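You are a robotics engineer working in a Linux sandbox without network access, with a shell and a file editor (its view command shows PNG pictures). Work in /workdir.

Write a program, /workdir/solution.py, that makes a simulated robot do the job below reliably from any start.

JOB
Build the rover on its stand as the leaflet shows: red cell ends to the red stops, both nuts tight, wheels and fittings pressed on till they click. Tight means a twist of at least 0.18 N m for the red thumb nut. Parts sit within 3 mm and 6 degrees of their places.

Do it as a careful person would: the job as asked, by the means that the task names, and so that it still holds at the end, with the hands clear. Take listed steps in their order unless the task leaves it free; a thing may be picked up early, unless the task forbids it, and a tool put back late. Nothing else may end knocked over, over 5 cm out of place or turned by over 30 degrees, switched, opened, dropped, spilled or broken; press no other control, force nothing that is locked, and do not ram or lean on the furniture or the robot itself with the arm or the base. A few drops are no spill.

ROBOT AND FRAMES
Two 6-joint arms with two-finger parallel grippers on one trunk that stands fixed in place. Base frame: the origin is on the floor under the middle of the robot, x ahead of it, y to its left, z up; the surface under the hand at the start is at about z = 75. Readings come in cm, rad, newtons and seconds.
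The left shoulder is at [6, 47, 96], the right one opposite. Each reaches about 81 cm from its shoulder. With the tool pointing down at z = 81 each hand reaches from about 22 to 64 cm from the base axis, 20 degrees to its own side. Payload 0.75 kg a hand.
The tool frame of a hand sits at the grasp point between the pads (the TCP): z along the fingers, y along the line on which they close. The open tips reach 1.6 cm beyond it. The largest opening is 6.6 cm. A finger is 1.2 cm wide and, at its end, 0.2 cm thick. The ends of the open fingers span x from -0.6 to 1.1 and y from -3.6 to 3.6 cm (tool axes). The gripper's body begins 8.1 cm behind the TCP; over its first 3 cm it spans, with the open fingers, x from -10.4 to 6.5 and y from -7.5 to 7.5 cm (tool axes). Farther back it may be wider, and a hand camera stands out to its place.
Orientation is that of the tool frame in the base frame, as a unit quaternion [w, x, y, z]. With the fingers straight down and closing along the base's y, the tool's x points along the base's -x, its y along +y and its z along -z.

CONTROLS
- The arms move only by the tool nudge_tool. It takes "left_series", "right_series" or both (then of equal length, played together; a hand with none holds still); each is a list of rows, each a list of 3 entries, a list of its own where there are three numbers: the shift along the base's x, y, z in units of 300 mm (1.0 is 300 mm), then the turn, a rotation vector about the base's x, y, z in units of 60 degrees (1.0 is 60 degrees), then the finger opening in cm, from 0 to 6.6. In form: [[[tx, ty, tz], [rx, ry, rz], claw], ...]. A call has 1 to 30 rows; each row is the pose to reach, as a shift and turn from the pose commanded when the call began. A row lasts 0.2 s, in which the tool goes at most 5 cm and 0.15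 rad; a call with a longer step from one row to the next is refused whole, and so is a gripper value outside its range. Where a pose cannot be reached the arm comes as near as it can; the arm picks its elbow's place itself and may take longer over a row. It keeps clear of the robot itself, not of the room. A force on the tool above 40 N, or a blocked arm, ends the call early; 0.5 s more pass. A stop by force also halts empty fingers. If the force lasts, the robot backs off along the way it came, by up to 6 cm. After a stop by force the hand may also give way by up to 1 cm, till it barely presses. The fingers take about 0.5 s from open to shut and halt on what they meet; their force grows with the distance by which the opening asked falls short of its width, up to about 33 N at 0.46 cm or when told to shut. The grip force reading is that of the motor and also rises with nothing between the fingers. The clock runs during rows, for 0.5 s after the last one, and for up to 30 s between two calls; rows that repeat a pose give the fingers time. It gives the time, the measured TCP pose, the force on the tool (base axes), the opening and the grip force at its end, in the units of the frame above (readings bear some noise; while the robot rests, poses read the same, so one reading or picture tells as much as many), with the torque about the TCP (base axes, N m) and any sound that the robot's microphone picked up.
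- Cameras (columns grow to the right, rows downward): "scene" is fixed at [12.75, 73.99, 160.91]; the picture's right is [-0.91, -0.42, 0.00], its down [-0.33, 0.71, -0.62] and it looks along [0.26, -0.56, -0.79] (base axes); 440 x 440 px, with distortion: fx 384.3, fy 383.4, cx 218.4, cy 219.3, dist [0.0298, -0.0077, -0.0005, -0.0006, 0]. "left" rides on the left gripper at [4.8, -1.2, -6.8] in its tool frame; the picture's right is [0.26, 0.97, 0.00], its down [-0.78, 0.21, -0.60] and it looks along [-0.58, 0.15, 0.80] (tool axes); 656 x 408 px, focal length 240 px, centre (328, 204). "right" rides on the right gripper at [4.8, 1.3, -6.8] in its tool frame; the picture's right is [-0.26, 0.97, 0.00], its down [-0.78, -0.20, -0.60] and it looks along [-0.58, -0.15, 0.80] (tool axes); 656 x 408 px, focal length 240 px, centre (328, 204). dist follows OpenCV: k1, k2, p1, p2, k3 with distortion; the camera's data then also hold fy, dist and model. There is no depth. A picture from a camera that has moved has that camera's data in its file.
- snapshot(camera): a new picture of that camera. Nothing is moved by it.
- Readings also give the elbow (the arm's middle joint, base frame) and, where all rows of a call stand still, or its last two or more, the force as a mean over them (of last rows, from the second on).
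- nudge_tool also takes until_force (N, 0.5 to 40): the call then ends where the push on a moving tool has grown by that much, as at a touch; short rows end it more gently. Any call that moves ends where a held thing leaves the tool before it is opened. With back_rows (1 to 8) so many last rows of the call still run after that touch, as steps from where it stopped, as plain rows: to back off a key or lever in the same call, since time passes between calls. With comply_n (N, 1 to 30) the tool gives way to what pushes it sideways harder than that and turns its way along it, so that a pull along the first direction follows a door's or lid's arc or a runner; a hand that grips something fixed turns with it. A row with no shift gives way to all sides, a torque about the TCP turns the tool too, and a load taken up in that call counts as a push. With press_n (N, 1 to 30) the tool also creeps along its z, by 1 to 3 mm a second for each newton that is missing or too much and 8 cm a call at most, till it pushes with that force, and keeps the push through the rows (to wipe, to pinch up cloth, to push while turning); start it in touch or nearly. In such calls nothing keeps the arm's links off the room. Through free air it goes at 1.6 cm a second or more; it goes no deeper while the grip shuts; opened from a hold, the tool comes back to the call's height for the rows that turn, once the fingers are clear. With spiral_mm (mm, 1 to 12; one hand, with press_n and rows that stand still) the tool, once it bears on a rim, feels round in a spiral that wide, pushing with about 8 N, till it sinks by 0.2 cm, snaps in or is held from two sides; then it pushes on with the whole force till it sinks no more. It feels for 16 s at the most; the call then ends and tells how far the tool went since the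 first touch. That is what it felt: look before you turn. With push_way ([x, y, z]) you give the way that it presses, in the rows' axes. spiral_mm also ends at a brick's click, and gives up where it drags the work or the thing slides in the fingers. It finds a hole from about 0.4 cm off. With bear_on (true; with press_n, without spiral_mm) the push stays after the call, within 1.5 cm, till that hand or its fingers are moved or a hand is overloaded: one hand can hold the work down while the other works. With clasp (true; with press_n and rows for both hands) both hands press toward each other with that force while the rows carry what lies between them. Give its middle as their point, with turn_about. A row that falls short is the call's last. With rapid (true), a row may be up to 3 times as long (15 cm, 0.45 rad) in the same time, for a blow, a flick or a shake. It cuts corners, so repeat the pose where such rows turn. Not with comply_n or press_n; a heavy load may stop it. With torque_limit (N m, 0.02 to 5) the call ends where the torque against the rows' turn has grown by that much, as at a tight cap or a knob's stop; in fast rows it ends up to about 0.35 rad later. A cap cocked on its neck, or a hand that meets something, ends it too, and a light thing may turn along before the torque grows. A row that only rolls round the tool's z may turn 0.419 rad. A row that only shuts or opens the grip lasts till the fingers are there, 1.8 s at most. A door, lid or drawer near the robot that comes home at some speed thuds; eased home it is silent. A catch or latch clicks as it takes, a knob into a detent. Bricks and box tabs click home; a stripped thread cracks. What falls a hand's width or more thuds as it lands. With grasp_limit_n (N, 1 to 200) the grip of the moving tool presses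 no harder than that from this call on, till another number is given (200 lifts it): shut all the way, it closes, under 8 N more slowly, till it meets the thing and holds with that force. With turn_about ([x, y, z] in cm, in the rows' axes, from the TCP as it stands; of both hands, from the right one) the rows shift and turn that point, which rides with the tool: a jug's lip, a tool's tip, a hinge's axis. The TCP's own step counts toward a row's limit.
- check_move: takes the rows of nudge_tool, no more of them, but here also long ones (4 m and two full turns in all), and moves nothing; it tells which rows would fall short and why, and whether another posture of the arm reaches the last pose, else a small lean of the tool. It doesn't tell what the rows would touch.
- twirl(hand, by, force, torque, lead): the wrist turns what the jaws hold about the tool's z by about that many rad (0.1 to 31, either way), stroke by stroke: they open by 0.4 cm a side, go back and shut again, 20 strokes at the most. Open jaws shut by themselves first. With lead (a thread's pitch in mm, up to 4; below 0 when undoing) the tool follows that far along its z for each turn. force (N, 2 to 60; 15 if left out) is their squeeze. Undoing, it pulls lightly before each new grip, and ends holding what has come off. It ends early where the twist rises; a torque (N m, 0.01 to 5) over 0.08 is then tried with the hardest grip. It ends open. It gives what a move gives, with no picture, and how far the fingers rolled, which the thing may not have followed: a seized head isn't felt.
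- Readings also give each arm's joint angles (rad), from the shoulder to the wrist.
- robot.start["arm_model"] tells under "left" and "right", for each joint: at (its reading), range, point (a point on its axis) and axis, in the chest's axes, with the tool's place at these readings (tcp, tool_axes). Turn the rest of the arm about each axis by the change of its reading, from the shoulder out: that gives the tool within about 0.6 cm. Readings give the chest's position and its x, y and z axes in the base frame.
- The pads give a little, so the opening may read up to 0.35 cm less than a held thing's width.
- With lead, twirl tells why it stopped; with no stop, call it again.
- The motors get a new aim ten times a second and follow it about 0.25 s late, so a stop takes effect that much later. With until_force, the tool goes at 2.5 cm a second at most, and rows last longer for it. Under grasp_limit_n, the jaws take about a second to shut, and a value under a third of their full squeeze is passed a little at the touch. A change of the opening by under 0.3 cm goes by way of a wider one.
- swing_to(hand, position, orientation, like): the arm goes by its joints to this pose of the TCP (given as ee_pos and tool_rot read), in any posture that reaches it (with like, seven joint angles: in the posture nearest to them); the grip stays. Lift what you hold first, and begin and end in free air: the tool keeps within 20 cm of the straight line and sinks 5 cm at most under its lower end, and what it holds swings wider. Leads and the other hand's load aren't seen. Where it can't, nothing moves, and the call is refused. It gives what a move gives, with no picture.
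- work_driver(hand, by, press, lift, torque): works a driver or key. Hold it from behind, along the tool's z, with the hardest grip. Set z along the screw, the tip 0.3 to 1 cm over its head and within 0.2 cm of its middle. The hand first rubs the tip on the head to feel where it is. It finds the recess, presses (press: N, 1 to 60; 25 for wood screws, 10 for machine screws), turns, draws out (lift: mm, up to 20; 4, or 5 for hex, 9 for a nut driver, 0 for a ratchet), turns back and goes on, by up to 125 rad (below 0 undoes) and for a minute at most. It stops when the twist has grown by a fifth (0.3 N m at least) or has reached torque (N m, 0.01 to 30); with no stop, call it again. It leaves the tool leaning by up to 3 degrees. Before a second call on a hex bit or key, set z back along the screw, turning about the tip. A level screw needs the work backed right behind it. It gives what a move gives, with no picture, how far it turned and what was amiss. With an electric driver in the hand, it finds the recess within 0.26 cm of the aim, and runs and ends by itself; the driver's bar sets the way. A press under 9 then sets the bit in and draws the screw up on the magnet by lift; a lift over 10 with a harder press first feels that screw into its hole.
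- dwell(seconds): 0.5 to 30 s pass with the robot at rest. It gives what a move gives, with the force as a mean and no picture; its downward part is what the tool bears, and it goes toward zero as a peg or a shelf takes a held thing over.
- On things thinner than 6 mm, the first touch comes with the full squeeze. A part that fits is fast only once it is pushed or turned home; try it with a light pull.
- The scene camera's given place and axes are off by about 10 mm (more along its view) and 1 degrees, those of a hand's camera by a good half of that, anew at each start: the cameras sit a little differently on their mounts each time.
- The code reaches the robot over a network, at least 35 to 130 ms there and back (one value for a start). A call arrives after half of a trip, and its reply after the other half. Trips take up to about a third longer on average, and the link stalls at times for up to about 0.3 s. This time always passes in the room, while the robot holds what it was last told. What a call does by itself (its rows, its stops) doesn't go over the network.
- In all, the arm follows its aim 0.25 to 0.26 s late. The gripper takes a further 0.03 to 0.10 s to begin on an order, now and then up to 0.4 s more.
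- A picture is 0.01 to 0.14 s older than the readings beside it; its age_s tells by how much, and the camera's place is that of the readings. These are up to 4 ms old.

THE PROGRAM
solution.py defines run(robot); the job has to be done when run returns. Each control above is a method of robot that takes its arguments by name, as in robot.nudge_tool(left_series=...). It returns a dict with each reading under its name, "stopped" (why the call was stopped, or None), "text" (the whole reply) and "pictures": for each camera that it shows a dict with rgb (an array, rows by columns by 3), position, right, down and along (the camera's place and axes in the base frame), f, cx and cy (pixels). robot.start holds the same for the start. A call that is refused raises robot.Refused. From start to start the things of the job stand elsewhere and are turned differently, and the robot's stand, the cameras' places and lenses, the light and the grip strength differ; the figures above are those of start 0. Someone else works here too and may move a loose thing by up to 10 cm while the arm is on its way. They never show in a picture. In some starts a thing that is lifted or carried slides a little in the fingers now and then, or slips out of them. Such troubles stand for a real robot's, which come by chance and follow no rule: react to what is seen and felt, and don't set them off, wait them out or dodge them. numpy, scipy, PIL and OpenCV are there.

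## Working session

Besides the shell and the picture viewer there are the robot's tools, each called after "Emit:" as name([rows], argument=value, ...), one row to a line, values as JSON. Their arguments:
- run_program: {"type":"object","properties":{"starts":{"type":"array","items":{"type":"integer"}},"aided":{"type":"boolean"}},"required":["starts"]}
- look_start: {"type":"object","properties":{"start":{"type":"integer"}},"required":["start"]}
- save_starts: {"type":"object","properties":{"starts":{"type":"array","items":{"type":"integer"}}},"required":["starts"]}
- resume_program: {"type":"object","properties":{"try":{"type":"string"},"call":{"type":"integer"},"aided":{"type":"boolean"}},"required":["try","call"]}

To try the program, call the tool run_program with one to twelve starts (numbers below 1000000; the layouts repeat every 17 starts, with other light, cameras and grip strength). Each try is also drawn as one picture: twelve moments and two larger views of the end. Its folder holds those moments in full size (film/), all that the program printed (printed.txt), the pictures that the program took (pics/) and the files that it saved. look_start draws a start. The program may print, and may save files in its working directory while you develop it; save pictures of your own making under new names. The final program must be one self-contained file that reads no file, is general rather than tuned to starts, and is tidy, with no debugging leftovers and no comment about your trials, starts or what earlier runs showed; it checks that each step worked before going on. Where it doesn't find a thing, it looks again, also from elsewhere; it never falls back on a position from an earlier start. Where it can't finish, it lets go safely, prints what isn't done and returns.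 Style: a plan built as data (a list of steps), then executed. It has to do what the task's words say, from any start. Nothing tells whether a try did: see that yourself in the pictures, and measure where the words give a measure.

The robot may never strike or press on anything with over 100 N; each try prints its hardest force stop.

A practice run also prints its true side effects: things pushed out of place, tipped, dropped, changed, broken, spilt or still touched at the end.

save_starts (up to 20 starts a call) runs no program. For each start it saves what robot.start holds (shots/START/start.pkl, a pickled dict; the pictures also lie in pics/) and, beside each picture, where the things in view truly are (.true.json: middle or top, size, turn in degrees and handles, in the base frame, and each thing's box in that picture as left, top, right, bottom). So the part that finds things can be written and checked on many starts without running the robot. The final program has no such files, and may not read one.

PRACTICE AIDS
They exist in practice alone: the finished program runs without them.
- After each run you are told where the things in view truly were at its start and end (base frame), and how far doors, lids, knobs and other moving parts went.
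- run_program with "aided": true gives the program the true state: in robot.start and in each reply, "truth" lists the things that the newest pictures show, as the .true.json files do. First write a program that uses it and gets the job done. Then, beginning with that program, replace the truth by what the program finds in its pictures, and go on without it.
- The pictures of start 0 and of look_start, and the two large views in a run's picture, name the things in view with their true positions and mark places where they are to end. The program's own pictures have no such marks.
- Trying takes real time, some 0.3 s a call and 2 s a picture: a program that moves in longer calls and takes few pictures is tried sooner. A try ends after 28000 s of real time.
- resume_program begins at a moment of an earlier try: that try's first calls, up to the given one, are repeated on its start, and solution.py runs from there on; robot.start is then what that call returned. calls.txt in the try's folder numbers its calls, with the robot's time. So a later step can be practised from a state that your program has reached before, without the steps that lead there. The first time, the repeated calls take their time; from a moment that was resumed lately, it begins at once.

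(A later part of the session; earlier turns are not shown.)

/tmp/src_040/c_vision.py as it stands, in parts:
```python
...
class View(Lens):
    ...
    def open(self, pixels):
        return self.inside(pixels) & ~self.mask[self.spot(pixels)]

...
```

Emit:
run_program(starts=[130,131,132,133,134,135,136,137,138,139], aided=false)

```text
start 130: the program ran to its end; ended at 532 s after 339 calls; force stops 0; side effects: rover chassis is still touched; picture: runs/040_start130/film.png
truly, at the start (base frame, cm): build stand middle [46.5, 39.4, 76.8], turned -177.0 degrees; orange chassis middle [47.3, 71.3, 77.4], turned -90.0 degrees; blue deck middle [47.6, 55.4, 77.7], turned -87.0 degrees; gear motor middle [48.1, 14.3, 76.6], turned -174.0 degrees; gear motor middle [48.1, 5.1, 76.6], turned -174.0 degrees; gear motor middle [42.7, 14.3, 76.6], turned -174.0 degrees; gear motor middle [42.7, 5.1, 76.6], turned -174.0 degrees; teal cell middle [48.1, -3.9, 76.3], turned -160.0 degrees; teal cell middle [42.7, -3.9, 76.3], turned -160.0 degrees; rover wheel middle [55.1, 15.8, 78.4], turned -102.0 degrees; rover wheel middle [55.1, 9.1, 78.4], turned -102.0 degrees; rover wheel middle [55.1, 2.4, 78.4], turned -102.0 degrees; rover wheel middle [55.1, -4.3, 78.4], turned -102.0 degrees; red thumb nut middle [37.4, 42.3, 75.8], turned -81.0 degrees; red thumb nut middle [31.8, 34.7, 75.8], turned 170.0 degrees; white bumper middle [26.2, 63.2, 76.4], turned 92.0 degrees
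truly, at the end (base frame, cm): build stand middle [46.5, 39.5, 76.8], turned -177.0 degrees; orange chassis middle [30.6, 46.2, 100.2], turned 0.0 degrees; blue deck middle [47.8, 55.4, 77.7], turned -87.0 degrees; gear motor middle [48.1, 14.3, 76.6], turned -174.0 degrees; gear motor middle [48.1, 5.1, 76.6], turned -174.0 degrees; gear motor middle [42.7, 14.3, 76.6], turned -174.0 degrees; gear motor middle [42.7, 5.1, 76.6], turned -174.0 degrees; teal cell middle [48.1, -3.9, 76.3], turned -160.0 degrees; teal cell middle [42.7, -3.9, 76.3], turned -160.0 degrees; rover wheel middle [55.1, 15.8, 78.4], turned -102.0 degrees; rover wheel middle [55.1, 9.1, 78.4], turned -102.0 degrees; rover wheel middle [55.1, 2.4, 78.4], turned -102.0 degrees; rover wheel middle [55.1, -4.3, 78.4], turned -102.0 degrees; red thumb nut middle [31.8, 34.7, 75.8], turned 170.0 degrees; green rover board middle [32.8, 4.5, 76.6], turned 133.0 degrees; round laser scanner middle [56.5, 25.0, 76.9], turned 119.0 degrees
fit the chassis: the left arm stopped: stopped in row 13 (left hand): the held thing left the tool; the commanded pose is now the measured one
regroup: the chassis slipped out
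fit the chassis: the rover isn't where it was
regroup: the rover isn't where it was
regroup: the rover isn't where it was
regroup: the rover isn't where it was
fit the chassis: the chassis isn't seen
regroup: the rover isn't where it was
regroup: the rover isn't where it was
regroup: the rover isn't where it was
fit the chassis: the chassis isn't seen
regroup: the rover isn't where it was
regroup: the rover isn't where it was
regroup: the rover isn't where it was
fit the chassis: the chassis isn't seen
regroup: the rover isn't where it was
regroup: the rover isn't where it was
regroup: the rover isn't where it was
fit the chassis: the chassis isn't seen
regroup: the rover isn't where it was
regroup: the rover isn't where it was
regroup: the rover isn't where it was
fit the chassis: the chassis isn't seen
regroup: the rover isn't where it was
regroup: the rover isn't where it was
regroup: the rover isn't where it was
fit the chassis: the chassis isn't seen
regroup: the rover isn't where it was
regroup: the rover isn't where it was
regroup: the rover isn't where it was
not done: fit the chassis, fit the front left motor, fit the front right motor, fit the rear left motor, fit the rear right motor, fit the front cell, fit the rear cell, make room round the chassis, fit the bumper, fit the deck, fit the left nut, tighten the left nut, fit the right nut, tighten the right nut, fit the sensor, fit the board, fit the antenna, fit the scanner, fit the front left wheel, fit the front right wheel, fit the rear left wheel, fit the rear right wheel, look the rover over

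start 131: the program ran to its end; ended at 2173 s after 1476 calls; force stops 0; side effects: none; picture: runs/040_start131/film.png
truly, at the start (base frame, cm): build stand middle [53.7, 17.8, 76.8], turned 70.0 degrees; orange chassis middle [47.6, 52.1, 77.4], turned -89.0 degrees; blue deck middle [50.0, 36.2, 77.7], turned -110.0 degrees; gear motor middle [48.1, -5.7, 76.6], turned -173.0 degrees; gear motor middle [48.1, -14.9, 76.6], turned -173.0 degrees; gear motor middle [42.7, -5.7, 76.6], turned -173.0 degrees; gear motor middle [42.7, -14.9, 76.6], turned -173.0 degrees; teal cell middle [48.1, -23.9, 76.3], turned -161.0 degrees; teal cell middle [42.7, -23.9, 76.3], turned -161.0 degrees; rover wheel middle [55.1, -4.2, 78.4], turned -104.0 degrees; rover wheel middle [55.1, -10.9, 78.4], turned -104.0 degrees; rover wheel middle [55.1, -17.6, 78.4], turned -104.0 degrees; rover wheel middle [55.1, -24.3, 78.4], turned -104.0 degrees; red thumb nut middle [27.4, 25.4, 75.8], turned -89.0 degrees; red thumb nut middle [37.1, 24.3, 75.8], turned 52.0 degrees; white bumper middle [33.3, 51.8, 76.7], turned -89.0 degrees
truly, at the end (base frame, cm): orange chassis middle [54.0, 18.1, 79.8], turned 71.0 degrees; blue deck middle [53.1, 18.5, 82.2], turned 71.0 degrees; rover wheel middle [61.4, 23.6, 79.4], turned -18.0 degrees; rover wheel middle [56.5, 9.3, 79.4], turned -20.0 degrees; rover wheel middle [49.7, 27.6, 79.4], turned 161.0 degrees; rover wheel middle [44.8, 13.3, 79.4], turned -19.0 degrees; red thumb nut middle [54.7, 22.9, 81.9], turned 27.0 degrees; red thumb nut middle [51.6, 14.0, 81.9], turned 155.0 degrees; white bumper middle [63.3, 14.9, 79.6], turned 71.0 degrees; green rover board middle [48.0, 20.3, 82.5],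 turned 71.0 degrees; round laser scanner middle [55.4, 17.7, 84.7], turned 107.0 degrees; blue sonar sensor middle [61.0, 15.8, 83.0], turned 70.0 degrees; black aerial middle [46.8, 25.4, 85.8], turned 9.0 degrees; yellow lead middle [32.6, -49.8, 75.7]; yellow plug middle [30.4, -39.6, 76.0], turned 180.0 degrees; yellow plug middle [34.8, -39.6, 76.0], turned -180.0 degrees
fit the front left wheel: the front left wheel doesn't go in
fit the front left wheel: the front left wheel doesn't go in
the rover is built

start 132: the program ran to its end; ended at 1481 s after 1006 calls; force stops 0; side effects: none; picture: runs/040_start132/film.png
truly, at the start (base frame, cm): build stand middle [47.5, 30.0, 76.8], turned -90.0 degrees; orange chassis middle [45.3, 67.6, 77.4], turned -80.0 degrees; blue deck middle [48.7, 54.2, 77.7], turned -80.0 degrees; gear motor middle [48.9, 9.2, 76.6], turned -145.0 degrees; gear motor middle [48.9, 0.0, 76.6], turned -145.0 degrees; gear motor middle [43.5, 9.1, 76.6], turned -145.0 degrees; gear motor middle [43.5, -0.1, 76.6], turned -145.0 degrees; teal cell middle [49.0, -9.0, 76.3], turned -132.0 degrees; teal cell middle [43.6, -9.1, 76.3], turned -132.0 degrees; rover wheel middle [55.9, 10.7, 78.4], turned -97.0 degrees; rover wheel middle [55.9, 4.0, 78.4], turned -97.0 degrees; rover wheel middle [55.9, -2.7, 78.4], turned -97.0 degrees; rover wheel middle [56.0, -9.4, 78.4], turned -97.0 degrees; red thumb nut middle [58.5, 40.6, 75.8], turned 77.0 degrees; red thumb nut middle [33.5, 37.4, 75.8], turned -75.0 degrees; white bumper middle [31.2, 65.0, 76.7], turned -80.0 degrees
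truly, at the end (base frame, cm): orange chassis middle [48.4, 30.1, 79.8], turned 88.0 degrees; blue deck middle [47.5, 30.2, 82.2], turned 89.0 degrees; rover wheel middle [53.9, 37.5, 79.4], turned -2.0 degrees; rover wheel middle [53.3, 22.3, 79.4], turned 177.0 degrees; rover wheel middle [41.5, 37.9, 79.4], turned 178.0 degrees; rover wheel middle [41.0, 22.8, 79.5], turned 178.0 degrees; red thumb nut middle [47.3, 25.4, 81.9], turned 77.0 degrees; red thumb nut middle [47.6, 34.8, 81.9], turned 75.0 degrees; white bumper middle [58.2, 29.8, 79.6], turned 88.0 degrees; green rover board middle [42.1, 30.3, 82.5], turned 89.0 degrees; round laser scanner middle [49.9, 30.1, 84.7], turned -136.0 degrees; blue sonar sensor middle [55.8, 30.0, 83.0], turned 88.0 degrees; black aerial middle [39.4, 34.9, 85.8], turned -146.0 degrees; yellow lead middle [32.6, -34.8, 75.7]; white lead middle [40.8, -34.8, 75.7]; rover frame tray middle [43.7, 60.4, 77.0], turned -80.0 degrees
the rover is built

start 133: the program ran to its end; ended at 1908 s after 1200 calls; force stops 0; side effects: none; picture: runs/040_start133/film.png
truly, at the start (base frame, cm): build stand middle [53.1, 28.4, 76.8], turned -22.0 degrees; orange chassis middle [45.2, 70.4, 77.4], turned -87.0 degrees; blue deck middle [46.8, 56.7, 77.7], turned -87.0 degrees; gear motor middle [48.1, 9.3, 76.6], turned -159.0 degrees; gear motor middle [48.1, 0.1, 76.6], turned -159.0 degrees; gear motor middle [42.7, 9.3, 76.6], turned -159.0 degrees; gear motor middle [42.7, 0.1, 76.6], turned -159.0 degrees; teal cell middle [48.1, -8.9, 76.3], turned -145.0 degrees; teal cell middle [42.7, -8.9, 76.3], turned -145.0 degrees; rover wheel middle [55.1, 10.8, 78.4], turned -100.0 degrees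; rover wheel middle [55.1, 4.1, 78.4], turned -100.0 degrees; rover wheel middle [55.1, -2.6, 78.4], turned -100.0 degrees; rover wheel middle [55.1, -9.3, 78.4], turned -100.0 degrees; red thumb nut middle [55.3, 41.8, 75.8], turned -33.0 degrees; red thumb nut middle [34.5, 39.5, 75.8], turned 124.0 degrees; white bumper middle [30.9, 69.7, 76.7], turned -87.0 degrees
truly, at the end (base frame, cm): orange chassis middle [50.2, 29.9, 79.8], turned 140.0 degrees; blue deck middle [49.6, 29.2, 82.2], turned 140.0 degrees; gear motor middle [42.8, 26.9, 79.4], turned -55.0 degrees; rover wheel middle [47.8, 38.9, 79.4], turned 50.0 degrees; rover wheel middle [59.3, 29.0, 79.4], turned -130.0 degrees; rover wheel middle [39.8, 29.4, 79.4], turned 50.0 degrees; rover wheel middle [51.3, 19.6, 79.4], turned -131.0 degrees; red thumb nut middle [53.1, 26.2, 81.9], turned 13.0 degrees; red thumb nut middle [46.0, 32.3, 81.9], turned -119.0 degrees; white bumper middle [56.6, 37.4, 79.6], turned 140.0 degrees; green rover board middle [46.1, 25.1, 82.5], turned 139.0 degrees; round laser scanner middle [51.2, 31.0, 84.7], turned 98.0 degrees; blue sonar sensor middle [55.0, 35.5, 83.0], turned 139.0 degrees; black aerial middle [40.9, 25.9, 85.8], turned 51.0 degrees; yellow lead middle [32.6, -34.8, 75.7]; white lead middle [40.8, -34.9, 75.7]
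tighten the right nut: a pose is out of reach
fit the antenna: the antenna isn't where it was
fit the antenna: the antenna isn't where it was
the rover is built

start 134: the program ran to its end; ended at 1443 s after 933 calls; force stops 0; side effects: none; picture: runs/040_start134/film.png
truly, at the start (base frame, cm): build stand middle [47.0, 31.1, 76.8], turned 180.0 degrees; orange chassis middle [52.4, 66.3, 77.4], turned -90.0 degrees; blue deck middle [53.3, 52.5, 77.7], turned -90.0 degrees; gear motor middle [53.1, 9.3, 76.6], turned -173.0 degrees; gear motor middle [53.1, 0.1, 76.6], turned -173.0 degrees; gear motor middle [47.7, 9.3, 76.6], turned -173.0 degrees; gear motor middle [47.7, 0.1, 76.6], turned -173.0 degrees; teal cell middle [53.1, -8.9, 76.3], turned -161.0 degrees; teal cell middle [47.7, -8.9, 76.3], turned -161.0 degrees; rover wheel middle [60.1, 10.8, 78.4], turned -104.0 degrees; rover wheel middle [60.1, 4.1, 78.4], turned -104.0 degrees; rover wheel middle [60.1, -2.6, 78.4], turned -104.0 degrees; rover wheel middle [60.1, -9.3, 78.4], turned -104.0 degrees; red thumb nut middle [37.1, 41.5, 75.8], turned -60.0 degrees; red thumb nut middle [31.4, 64.6, 75.8], turned -77.0 degrees; white bumper middle [38.0, 66.3, 76.7], turned -90.0 degrees
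truly, at the end (base frame, cm): orange chassis middle [47.0, 30.1, 79.8], turned -1.0 degrees; blue deck middle [47.0, 31.0, 82.2], turned -1.0 degrees; gear motor middle [43.2, 25.0, 79.4], turned 88.0 degrees; gear motor middle [43.6, 37.3, 79.4], turned 89.0 degrees; rover wheel middle [54.4, 24.7, 79.4], turned -91.0 degrees; rover wheel middle [39.3, 25.1, 79.4], turned 88.0 degrees; rover wheel middle [54.7, 37.0, 79.4], turned -92.0 degrees; rover wheel middle [39.6, 37.4, 79.4], turned 89.0 degrees; red thumb nut middle [42.3, 31.2, 81.9], turned 82.0 degrees; red thumb nut middle [51.7, 30.9, 81.9], turned 44.0 degrees; white bumper middle [46.7, 20.3, 79.6], turned -1.0 degrees; green rover board middle [47.1, 36.4, 82.5], turned -1.0 degrees; round laser scanner middle [46.9, 28.6, 84.7], turned 105.0 degrees; blue sonar sensor middle [46.7, 22.7, 83.0], turned -1.0 degrees; black aerial middle [51.7, 39.1, 85.8], turned 18.0 degrees; yellow lead middle [37.6, -34.8, 75.7]
the rover is built

start 135: the program ran to its end; ended at 1444 s after 966 calls; force stops 0; side effects: none; picture: runs/040_start135/film.png
truly, at the start (base frame, cm): build stand middle [47.5, 25.0, 76.8], turned -90.0 degrees; orange chassis middle [47.8, 61.4, 77.4], turned -89.0 degrees; blue deck middle [52.2, 41.4, 77.7], turned -102.0 degrees; gear motor middle [48.1, 4.3, 76.6], turned -172.0 degrees; gear motor middle [48.1, -4.9, 76.6], turned -172.0 degrees; gear motor middle [42.7, 4.3, 76.6], turned -172.0 degrees; gear motor middle [42.7, -4.9, 76.6], turned -172.0 degrees; teal cell middle [48.1, -13.9, 76.3], turned -159.0 degrees; teal cell middle [42.7, -13.9, 76.3], turned -159.0 degrees; rover wheel middle [55.1, 5.8, 78.4], turned -103.0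 degrees; rover wheel middle [55.1, -0.9, 78.4], turned -103.0 degrees; rover wheel middle [55.1, -7.6, 78.4], turned -103.0 degrees; rover wheel middle [55.1, -14.3, 78.4], turned -103.0 degrees; red thumb nut middle [29.8, 69.4, 76.0], turned -169.0 degrees; red thumb nut middle [34.3, 21.6, 75.8], turned -130.0 degrees; white bumper middle [33.4, 61.2, 76.7], turned -89.0 degrees
truly, at the end (base frame, cm): build stand middle [47.4, 25.0, 76.8], turned -90.0 degrees; orange chassis middle [46.4, 25.0, 79.8], turned -91.0 degrees; blue deck middle [47.4, 24.9, 82.2], turned -91.0 degrees; rover wheel middle [41.1, 17.5, 79.4], turned 179.0 degrees; rover wheel middle [41.3, 32.6, 79.4], turned -1.0 degrees; rover wheel middle [53.4, 17.3, 79.4], turned 178.0 degrees; rover wheel middle [53.6, 32.5, 79.4], turned 0.0 degrees; red thumb nut middle [47.3, 20.3, 81.9], turned -149.0 degrees; red thumb nut middle [47.5, 29.7, 81.9], turned 156.0 degrees; white bumper middle [36.6, 25.1, 79.6], turned -91.0 degrees; green rover board middle [52.8, 24.8, 82.5], turned -91.0 degrees; round laser scanner middle [45.0, 24.9, 84.7], turned 28.0 degrees; blue sonar sensor middle [39.1, 25.0, 83.0], turned -91.0 degrees; black aerial middle [55.5, 20.3, 85.8], turned 4.0 degrees; yellow lead middle [32.6, -39.8, 75.7]; white lead middle [40.8, -39.9, 75.7]
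tighten the right nut: a pose is out of reach
fit the front right wheel: the left arm stopped: stopped in row 10 (left hand): the held thing left the tool; the commanded pose is now the measured one
regroup: the wheel slipped out
the rover is built

start 136: the program ran to its end; ended at 1715 s after 1119 calls; force stops 0; side effects: none; picture: runs/040_start136/film.png
truly, at the start (base frame, cm): build stand middle [53.2, 13.3, 76.8], turned -72.0 degrees; orange chassis middle [47.2, 56.1, 77.4], turned -87.0 degrees; blue deck middle [49.5, 39.5, 77.7], turned 96.0 degrees; gear motor middle [48.1, -0.7, 76.6], turned -173.0 degrees; gear motor middle [48.1, -9.9, 76.6], turned -173.0 degrees; gear motor middle [42.7, -0.7, 76.6], turned -173.0 degrees; gear motor middle [42.7, -9.9, 76.6], turned -173.0 degrees; teal cell middle [48.1, -18.9, 76.3], turned -161.0 degrees; teal cell middle [42.7, -18.9, 76.3], turned -161.0 degrees; rover wheel middle [55.1, 0.8, 78.4], turned -104.0 degrees; rover wheel middle [55.1, -5.9, 78.4], turned -104.0 degrees; rover wheel middle [55.1, -12.6, 78.4], turned -104.0 degrees; rover wheel middle [55.1, -19.3, 78.4], turned -104.0 degrees; red thumb nut middle [28.7, 31.0, 75.8], turned 156.0 degrees; red thumb nut middle [30.5, 19.4, 75.8], turned 34.0 degrees; white bumper middle [32.8, 55.4, 76.7], turned -87.0 degrees
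truly, at the end (base frame, cm): orange chassis middle [51.1, 14.4, 79.8], turned 103.0 degrees; blue deck middle [50.2, 14.1, 82.2], turned 103.0 degrees; rover wheel middle [54.5, 22.9, 79.4], turned 13.0 degrees; rover wheel middle [57.9, 8.1, 79.4], turned -168.0 degrees; rover wheel middle [42.5, 20.2, 79.4], turned -167.0 degrees; rover wheel middle [45.9, 5.4, 79.4], turned 13.0 degrees; red thumb nut middle [49.1, 18.7, 81.9], turned -80.0 degrees; red thumb nut middle [51.2, 9.6, 81.9], turned 129.0 degrees; white bumper middle [60.7, 16.6, 79.6], turned 103.0 degrees; green rover board middle [44.9, 12.9, 82.5], turned 103.0 degrees; round laser scanner middle [52.6, 14.7, 84.7], turned 145.0 degrees; blue sonar sensor middle [58.3, 16.0, 83.0], turned 104.0 degrees; black aerial middle [41.2, 16.7, 85.8], turned 4.0 degrees; yellow lead middle [32.6, -44.8, 75.7]; white lead middle [40.8, -44.9, 75.7]; yellow plug middle [30.4, -34.7, 76.0], turned 180.0 degrees
the rover is built

start 137: the program ran to its end; ended at 1591 s after 1019 calls; force stops 0; side effects: none; picture: runs/040_start137/film.png
truly, at the start (base frame, cm): build stand middle [54.9, 25.7, 76.8], turned 94.0 degrees; orange chassis middle [52.8, 69.8, 77.4], turned -91.0 degrees; blue deck middle [53.4, 56.0, 77.7], turned -91.0 degrees; gear motor middle [53.1, 9.3, 76.6], turned -173.0 degrees; gear motor middle [53.1, 0.1, 76.6], turned -173.0 degrees; gear motor middle [47.7, 9.3, 76.6], turned -173.0 degrees; gear motor middle [47.7, 0.1, 76.6], turned -173.0 degrees; teal cell middle [53.1, -8.9, 76.3], turned -161.0 degrees; teal cell middle [47.7, -8.9, 76.3], turned -161.0 degrees; rover wheel middle [60.1, 10.8, 78.4], turned -104.0 degrees; rover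 wheel middle [60.1, 4.1, 78.4], turned -104.0 degrees; rover wheel middle [60.1, -2.6, 78.4], turned -104.0 degrees; rover wheel middle [60.1, -9.3, 78.4], turned -104.0 degrees; red thumb nut middle [52.8, 43.2, 75.8], turned 157.0 degrees; red thumb nut middle [48.2, 37.3, 75.8], turned 66.0 degrees; white bumper middle [48.2, 79.5, 76.4], turned -18.0 degrees
truly, at the end (base frame, cm): orange chassis middle [55.9, 25.8, 79.8], turned 93.0 degrees; blue deck middle [54.9, 25.7, 82.2], turned 93.0 degrees; rover wheel middle [60.8, 33.6, 79.4], turned 3.0 degrees; rover wheel middle [61.4, 18.5, 79.5], turned -177.0 degrees; rover wheel middle [48.4, 33.0, 79.4], turned 3.0 degrees; rover wheel middle [49.1, 17.9, 79.4], turned -177.0 degrees; red thumb nut middle [55.1, 21.0, 81.9], turned -95.0 degrees; red thumb nut middle [54.7, 30.4, 81.9], turned -77.0 degrees; white bumper middle [65.7, 26.3, 79.6], turned 93.0 degrees; green rover board middle [49.6, 25.4, 82.5], turned 93.0 degrees; round laser scanner middle [57.3, 25.9, 84.7], turned -4.0 degrees; blue sonar sensor middle [63.2, 26.2, 83.0], turned 92.0 degrees; black aerial middle [46.5, 29.8, 85.8], turned 106.0 degrees; yellow lead middle [37.6, -34.8, 75.7]; white lead middle [45.8, -34.9, 75.7]; yellow plug middle [35.4, -24.7, 76.0], turned 180.0 degrees
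fit the front cell: the left arm stopped: stopped in row 8 (left hand): the held thing left the tool; the commanded pose is now the measured one
regroup: the cell slipped out
fit the rear left wheel: the left arm stopped: stopped in row 5 (left hand): the held thing left the tool; the commanded pose is now the measured one
regroup: the wheel slipped out
the rover is built

start 138: the program ran to its end; ended at 1657 s after 1047 calls; force stops 0; side effects: none; picture: runs/040_start138/film.png
truly, at the start (base frame, cm): build stand middle [47.5, 20.0, 76.8], turned -90.0 degrees; orange chassis middle [47.4, 56.3, 77.4], turned -90.0 degrees; blue deck middle [50.6, 37.6, 77.7], turned -158.0 degrees; gear motor middle [48.1, -0.7, 76.6], turned -172.0 degrees; gear motor middle [48.1, -9.9, 76.6], turned -172.0 degrees; gear motor middle [42.7, -0.7, 76.6], turned -172.0 degrees; gear motor middle [42.7, -9.9, 76.6], turned -172.0 degrees; teal cell middle [48.1, -18.9, 76.3], turned -160.0 degrees; teal cell middle [42.7, -18.9, 76.3], turned -160.0 degrees; rover wheel middle [55.1, 0.8, 78.4], turned -103.0 degrees; rover wheel middle [55.1, -5.9, 78.4], turned -103.0 degrees; rover wheel middle [55.1, -12.6, 78.4], turned -103.0 degrees; rover wheel middle [55.1, -19.3, 78.4], turned -103.0 degrees; red thumb nut middle [28.1, 31.3, 75.8], turned -119.0 degrees; red thumb nut middle [34.9, 13.8, 75.8], turned 72.0 degrees; white bumper middle [32.1, 53.9, 76.7], turned -105.0 degrees
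truly, at the end (base frame, cm): orange chassis middle [48.4, 19.9, 79.8], turned 89.0 degrees; blue deck middle [47.5, 19.9, 82.2], turned 89.0 degrees; rover wheel middle [53.8, 27.4, 79.4], turned -1.0 degrees; rover wheel middle [53.6, 12.2, 79.4], turned 0.0 degrees; rover wheel middle [41.4, 27.6, 79.4], turned 179.0 degrees; rover wheel middle [41.2, 12.5, 79.4], turned -1.0 degrees; red thumb nut middle [47.6, 24.7, 81.9], turned -7.0 degrees; red thumb nut middle [47.4, 15.3, 81.9], turned 67.0 degrees; white bumper middle [58.3, 19.8, 79.6], turned 89.0 degrees; green rover board middle [42.1, 20.0, 82.5], turned 89.0 degrees; round laser scanner middle [49.9, 19.9, 84.7], turned -101.0 degrees; blue sonar sensor middle [55.8, 19.7, 83.0], turned 89.0 degrees; black aerial middle [39.4, 24.6, 85.8], turned -147.0 degrees; yellow lead middle [32.6, -44.8, 75.7]; white lead middle [40.8, -44.9, 75.7]; yellow plug middle [30.4, -34.7, 76.0], turned 180.0 degrees
fit the rear right motor: a pose is out of reach
fit the board: the fingers don't close on the board alone
fit the scanner: the fingers don't close on the lidar alone
the rover is built

start 139: the program ran to its end; ended at 1674 s after 1116 calls; force stops 0; side effects: none; picture: runs/040_start139/film.png
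truly, at the start (base frame, cm): build stand middle [47.5, 15.0, 76.8], turned -90.0 degrees; orange chassis middle [47.4, 51.4, 77.4], turned -90.0 degrees; blue deck middle [50.7, 31.2, 77.7], turned -113.0 degrees; gear motor middle [48.1, -5.7, 76.6], turned -173.0 degrees; gear motor middle [48.1, -14.9, 76.6], turned -173.0 degrees; gear motor middle [42.7, -5.7, 76.6], turned -173.0 degrees; gear motor middle [42.7, -14.9, 76.6], turned -173.0 degrees; teal cell middle [48.1, -23.9, 76.3], turned -161.0 degrees; teal cell middle [42.7, -23.9, 76.3], turned -161.0 degrees; rover wheel middle [55.1, -4.2, 78.4], turned -104.0 degrees; rover wheel middle [55.1, -10.9, 78.4], turned -104.0 degrees; rover wheel middle [55.1, -17.6, 78.4], turned -104.0 degrees; rover wheel middle [55.1, -24.3, 78.4], turned -104.0 degrees; red thumb nut middle [29.1, 26.9, 75.8], turned -142.0 degrees; red thumb nut middle [30.6, 3.6, 75.8], turned 70.0 degrees; white bumper middle [33.1, 51.3, 76.7], turned -90.0 degrees
truly, at the end (base frame, cm): orange chassis middle [48.4, 15.0, 79.8], turned 89.0 degrees; blue deck middle [47.5, 15.0, 82.2], turned 88.0 degrees; rover wheel middle [53.9, 22.4, 79.4], turned -1.0 degrees; rover wheel middle [53.4, 7.3, 79.4], turned -3.0 degrees; rover wheel middle [41.5, 22.7, 79.4], turned 178.0 degrees; rover wheel middle [41.1, 7.6, 79.4], turned -1.0 degrees; red thumb nut middle [47.6, 19.7, 81.9], turned -40.0 degrees; red thumb nut middle [47.4, 10.3, 81.9], turned 169.0 degrees; white bumper middle [58.3, 14.7, 79.6], turned 89.0 degrees; green rover board middle [42.1, 15.2, 82.5], turned 88.0 degrees; round laser scanner middle [49.9, 14.9, 84.7], turned 88.0 degrees; blue sonar sensor middle [55.8, 14.8, 83.0], turned 89.0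 degrees; black aerial middle [39.5, 19.7, 85.8], turned -22.0 degrees; yellow lead middle [32.6, -49.8, 75.7]; yellow plug middle [30.4, -39.6, 76.0], turned 180.0 degrees; yellow plug middle [34.8, -39.6, 76.0], turned -180.0 degrees
fit the chassis: the left arm stopped: stopped in row 15 (left hand): the held thing left the tool; the commanded pose is now the measured one
regroup: the chassis slipped out
fit the rear right motor: the right arm stopped: stopped in row 13 (right hand): the held thing left the tool; the commanded pose is now the measured one
regroup: the motor slipped out
the rover is built
```

```bash
cd /workdir; md5sum solution.py /tmp/final_040.py; ls runs/040_start130 runs/040_start130/film; ls runs/040_start130/pics | wc -l
```

```text
a8b143a2da71143de42f85f63a096113  solution.py
a8b143a2da71143de42f85f63a096113  /tmp/final_040.py
runs/040_start130:
calls.txt
film
film.png
pics
printed.txt
solution.py

runs/040_start130/film:
00_0s.png
01_22s.png
02_49s.png
03_85s.png
04_145s.png
05_172s.png
06_215s.png
07_254s.png
08_316s.png
09_374s.png
10_470s.png
11_532s.png
262
```

View /workdir/runs/040_start130/film.png

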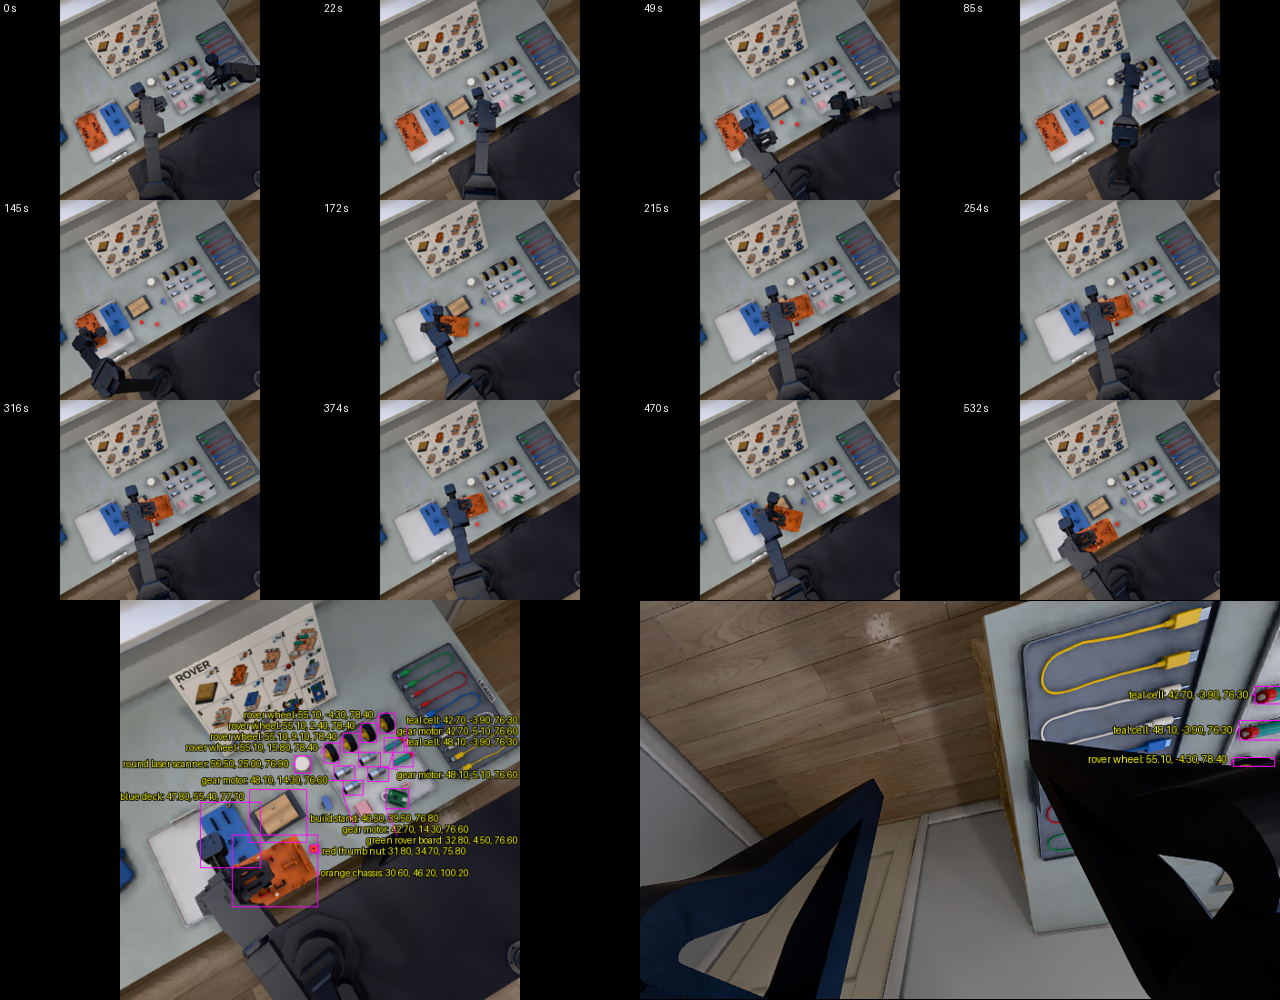

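```bash
cd /workdir; timeout 40 python - <<'E'
from PIL import Image, ImageDraw
import glob
S=range(131,140)
m=Image.new('RGB',(1500,1500))
for i,s in enumerate(S):
    im=Image.open(sorted(glob.glob(f'runs/040_start{s}/film/*.png'))[-1]).convert('RGB')
    w,h=im.size
    im=im.crop((int(w*.17),int(h*.25),int(w*.72),int(h*.80))).resize((500,500),Image.LANCZOS)
    ImageDraw.Draw(im).text((5,5),str(s),fill=(255,255,0)); m.paste(im,(i%3*500,i//3*500))
m.save('/workdir/ends_040.png')
P=sorted(glob.glob('runs/040_start130/pics/*left.png')); print(len(P),P[-1])
Image.open(P[-1]).save('/workdir/hand_130.png')
E
sed -n '60,100p' runs/040_start130/calls.txt | cut -c1-170
```

```text
122 runs/040_start130/pics/374_left.png
60 173.6 s nudge_tool
61 173.7 s snapshot
62 175.2 s nudge_tool
63 176.2 s nudge_tool
64 177.6 s nudge_tool
65 178.5 s nudge_tool
66 179.9 s nudge_tool
67 182.6 s nudge_tool
68 182.7 s snapshot
69 184.9 s nudge_tool
70 185.0 s snapshot
71 187.3 s nudge_tool
72 187.4 s snapshot
73 188.9 s nudge_tool
74 188.9 s snapshot
75 190.1 s nudge_tool
76 190.2 s snapshot
77 191.2 s nudge_tool
78 192.2 s nudge_tool
79 193.2 s nudge_tool
80 194.4 s nudge_tool
81 194.5 s snapshot
82 195.8 s nudge_tool
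83 195.9 s snapshot
84 197.2 s nudge_tool
85 197.3 s snapshot
86 200.8 s nudge_tool
87 200.8 s snapshot
88 201.7 s nudge_tool
89 202.7 s nudge_tool
90 204.1 s nudge_tool
91 204.2 s snapshot
92 206.1 s nudge_tool
93 206.2 s snapshot
94 208.8 s nudge_tool
95 209.0 s snapshot
96 212.5 s nudge_tool
97 212.6 s snapshot
98 215.2 s nudge_tool
99 215.3 s snapshot
100 216.4 s nudge_tool
```

View /workdir/ends_040.png

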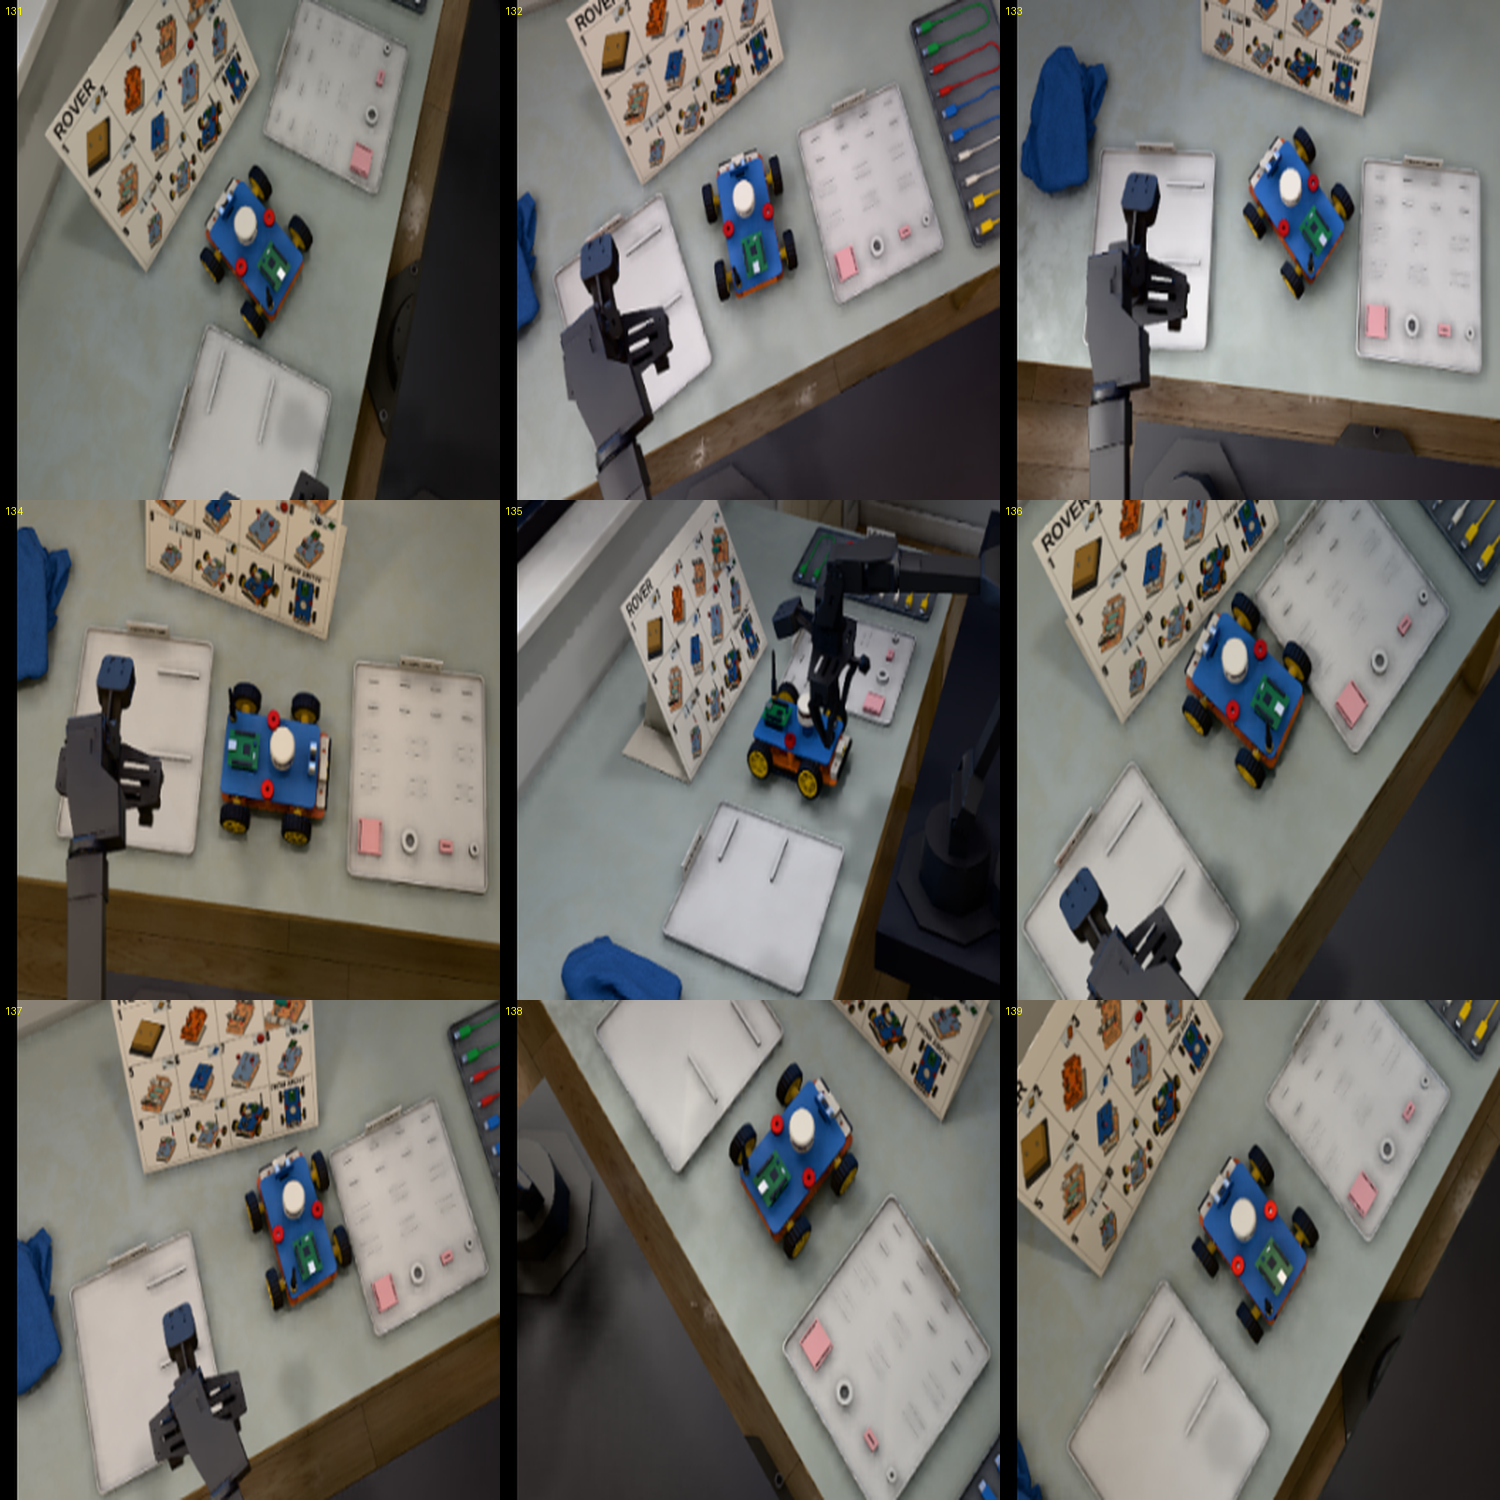

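View /workdir/hand_130.png

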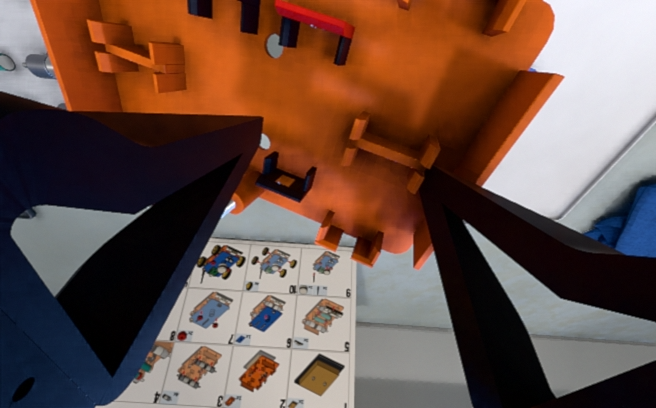

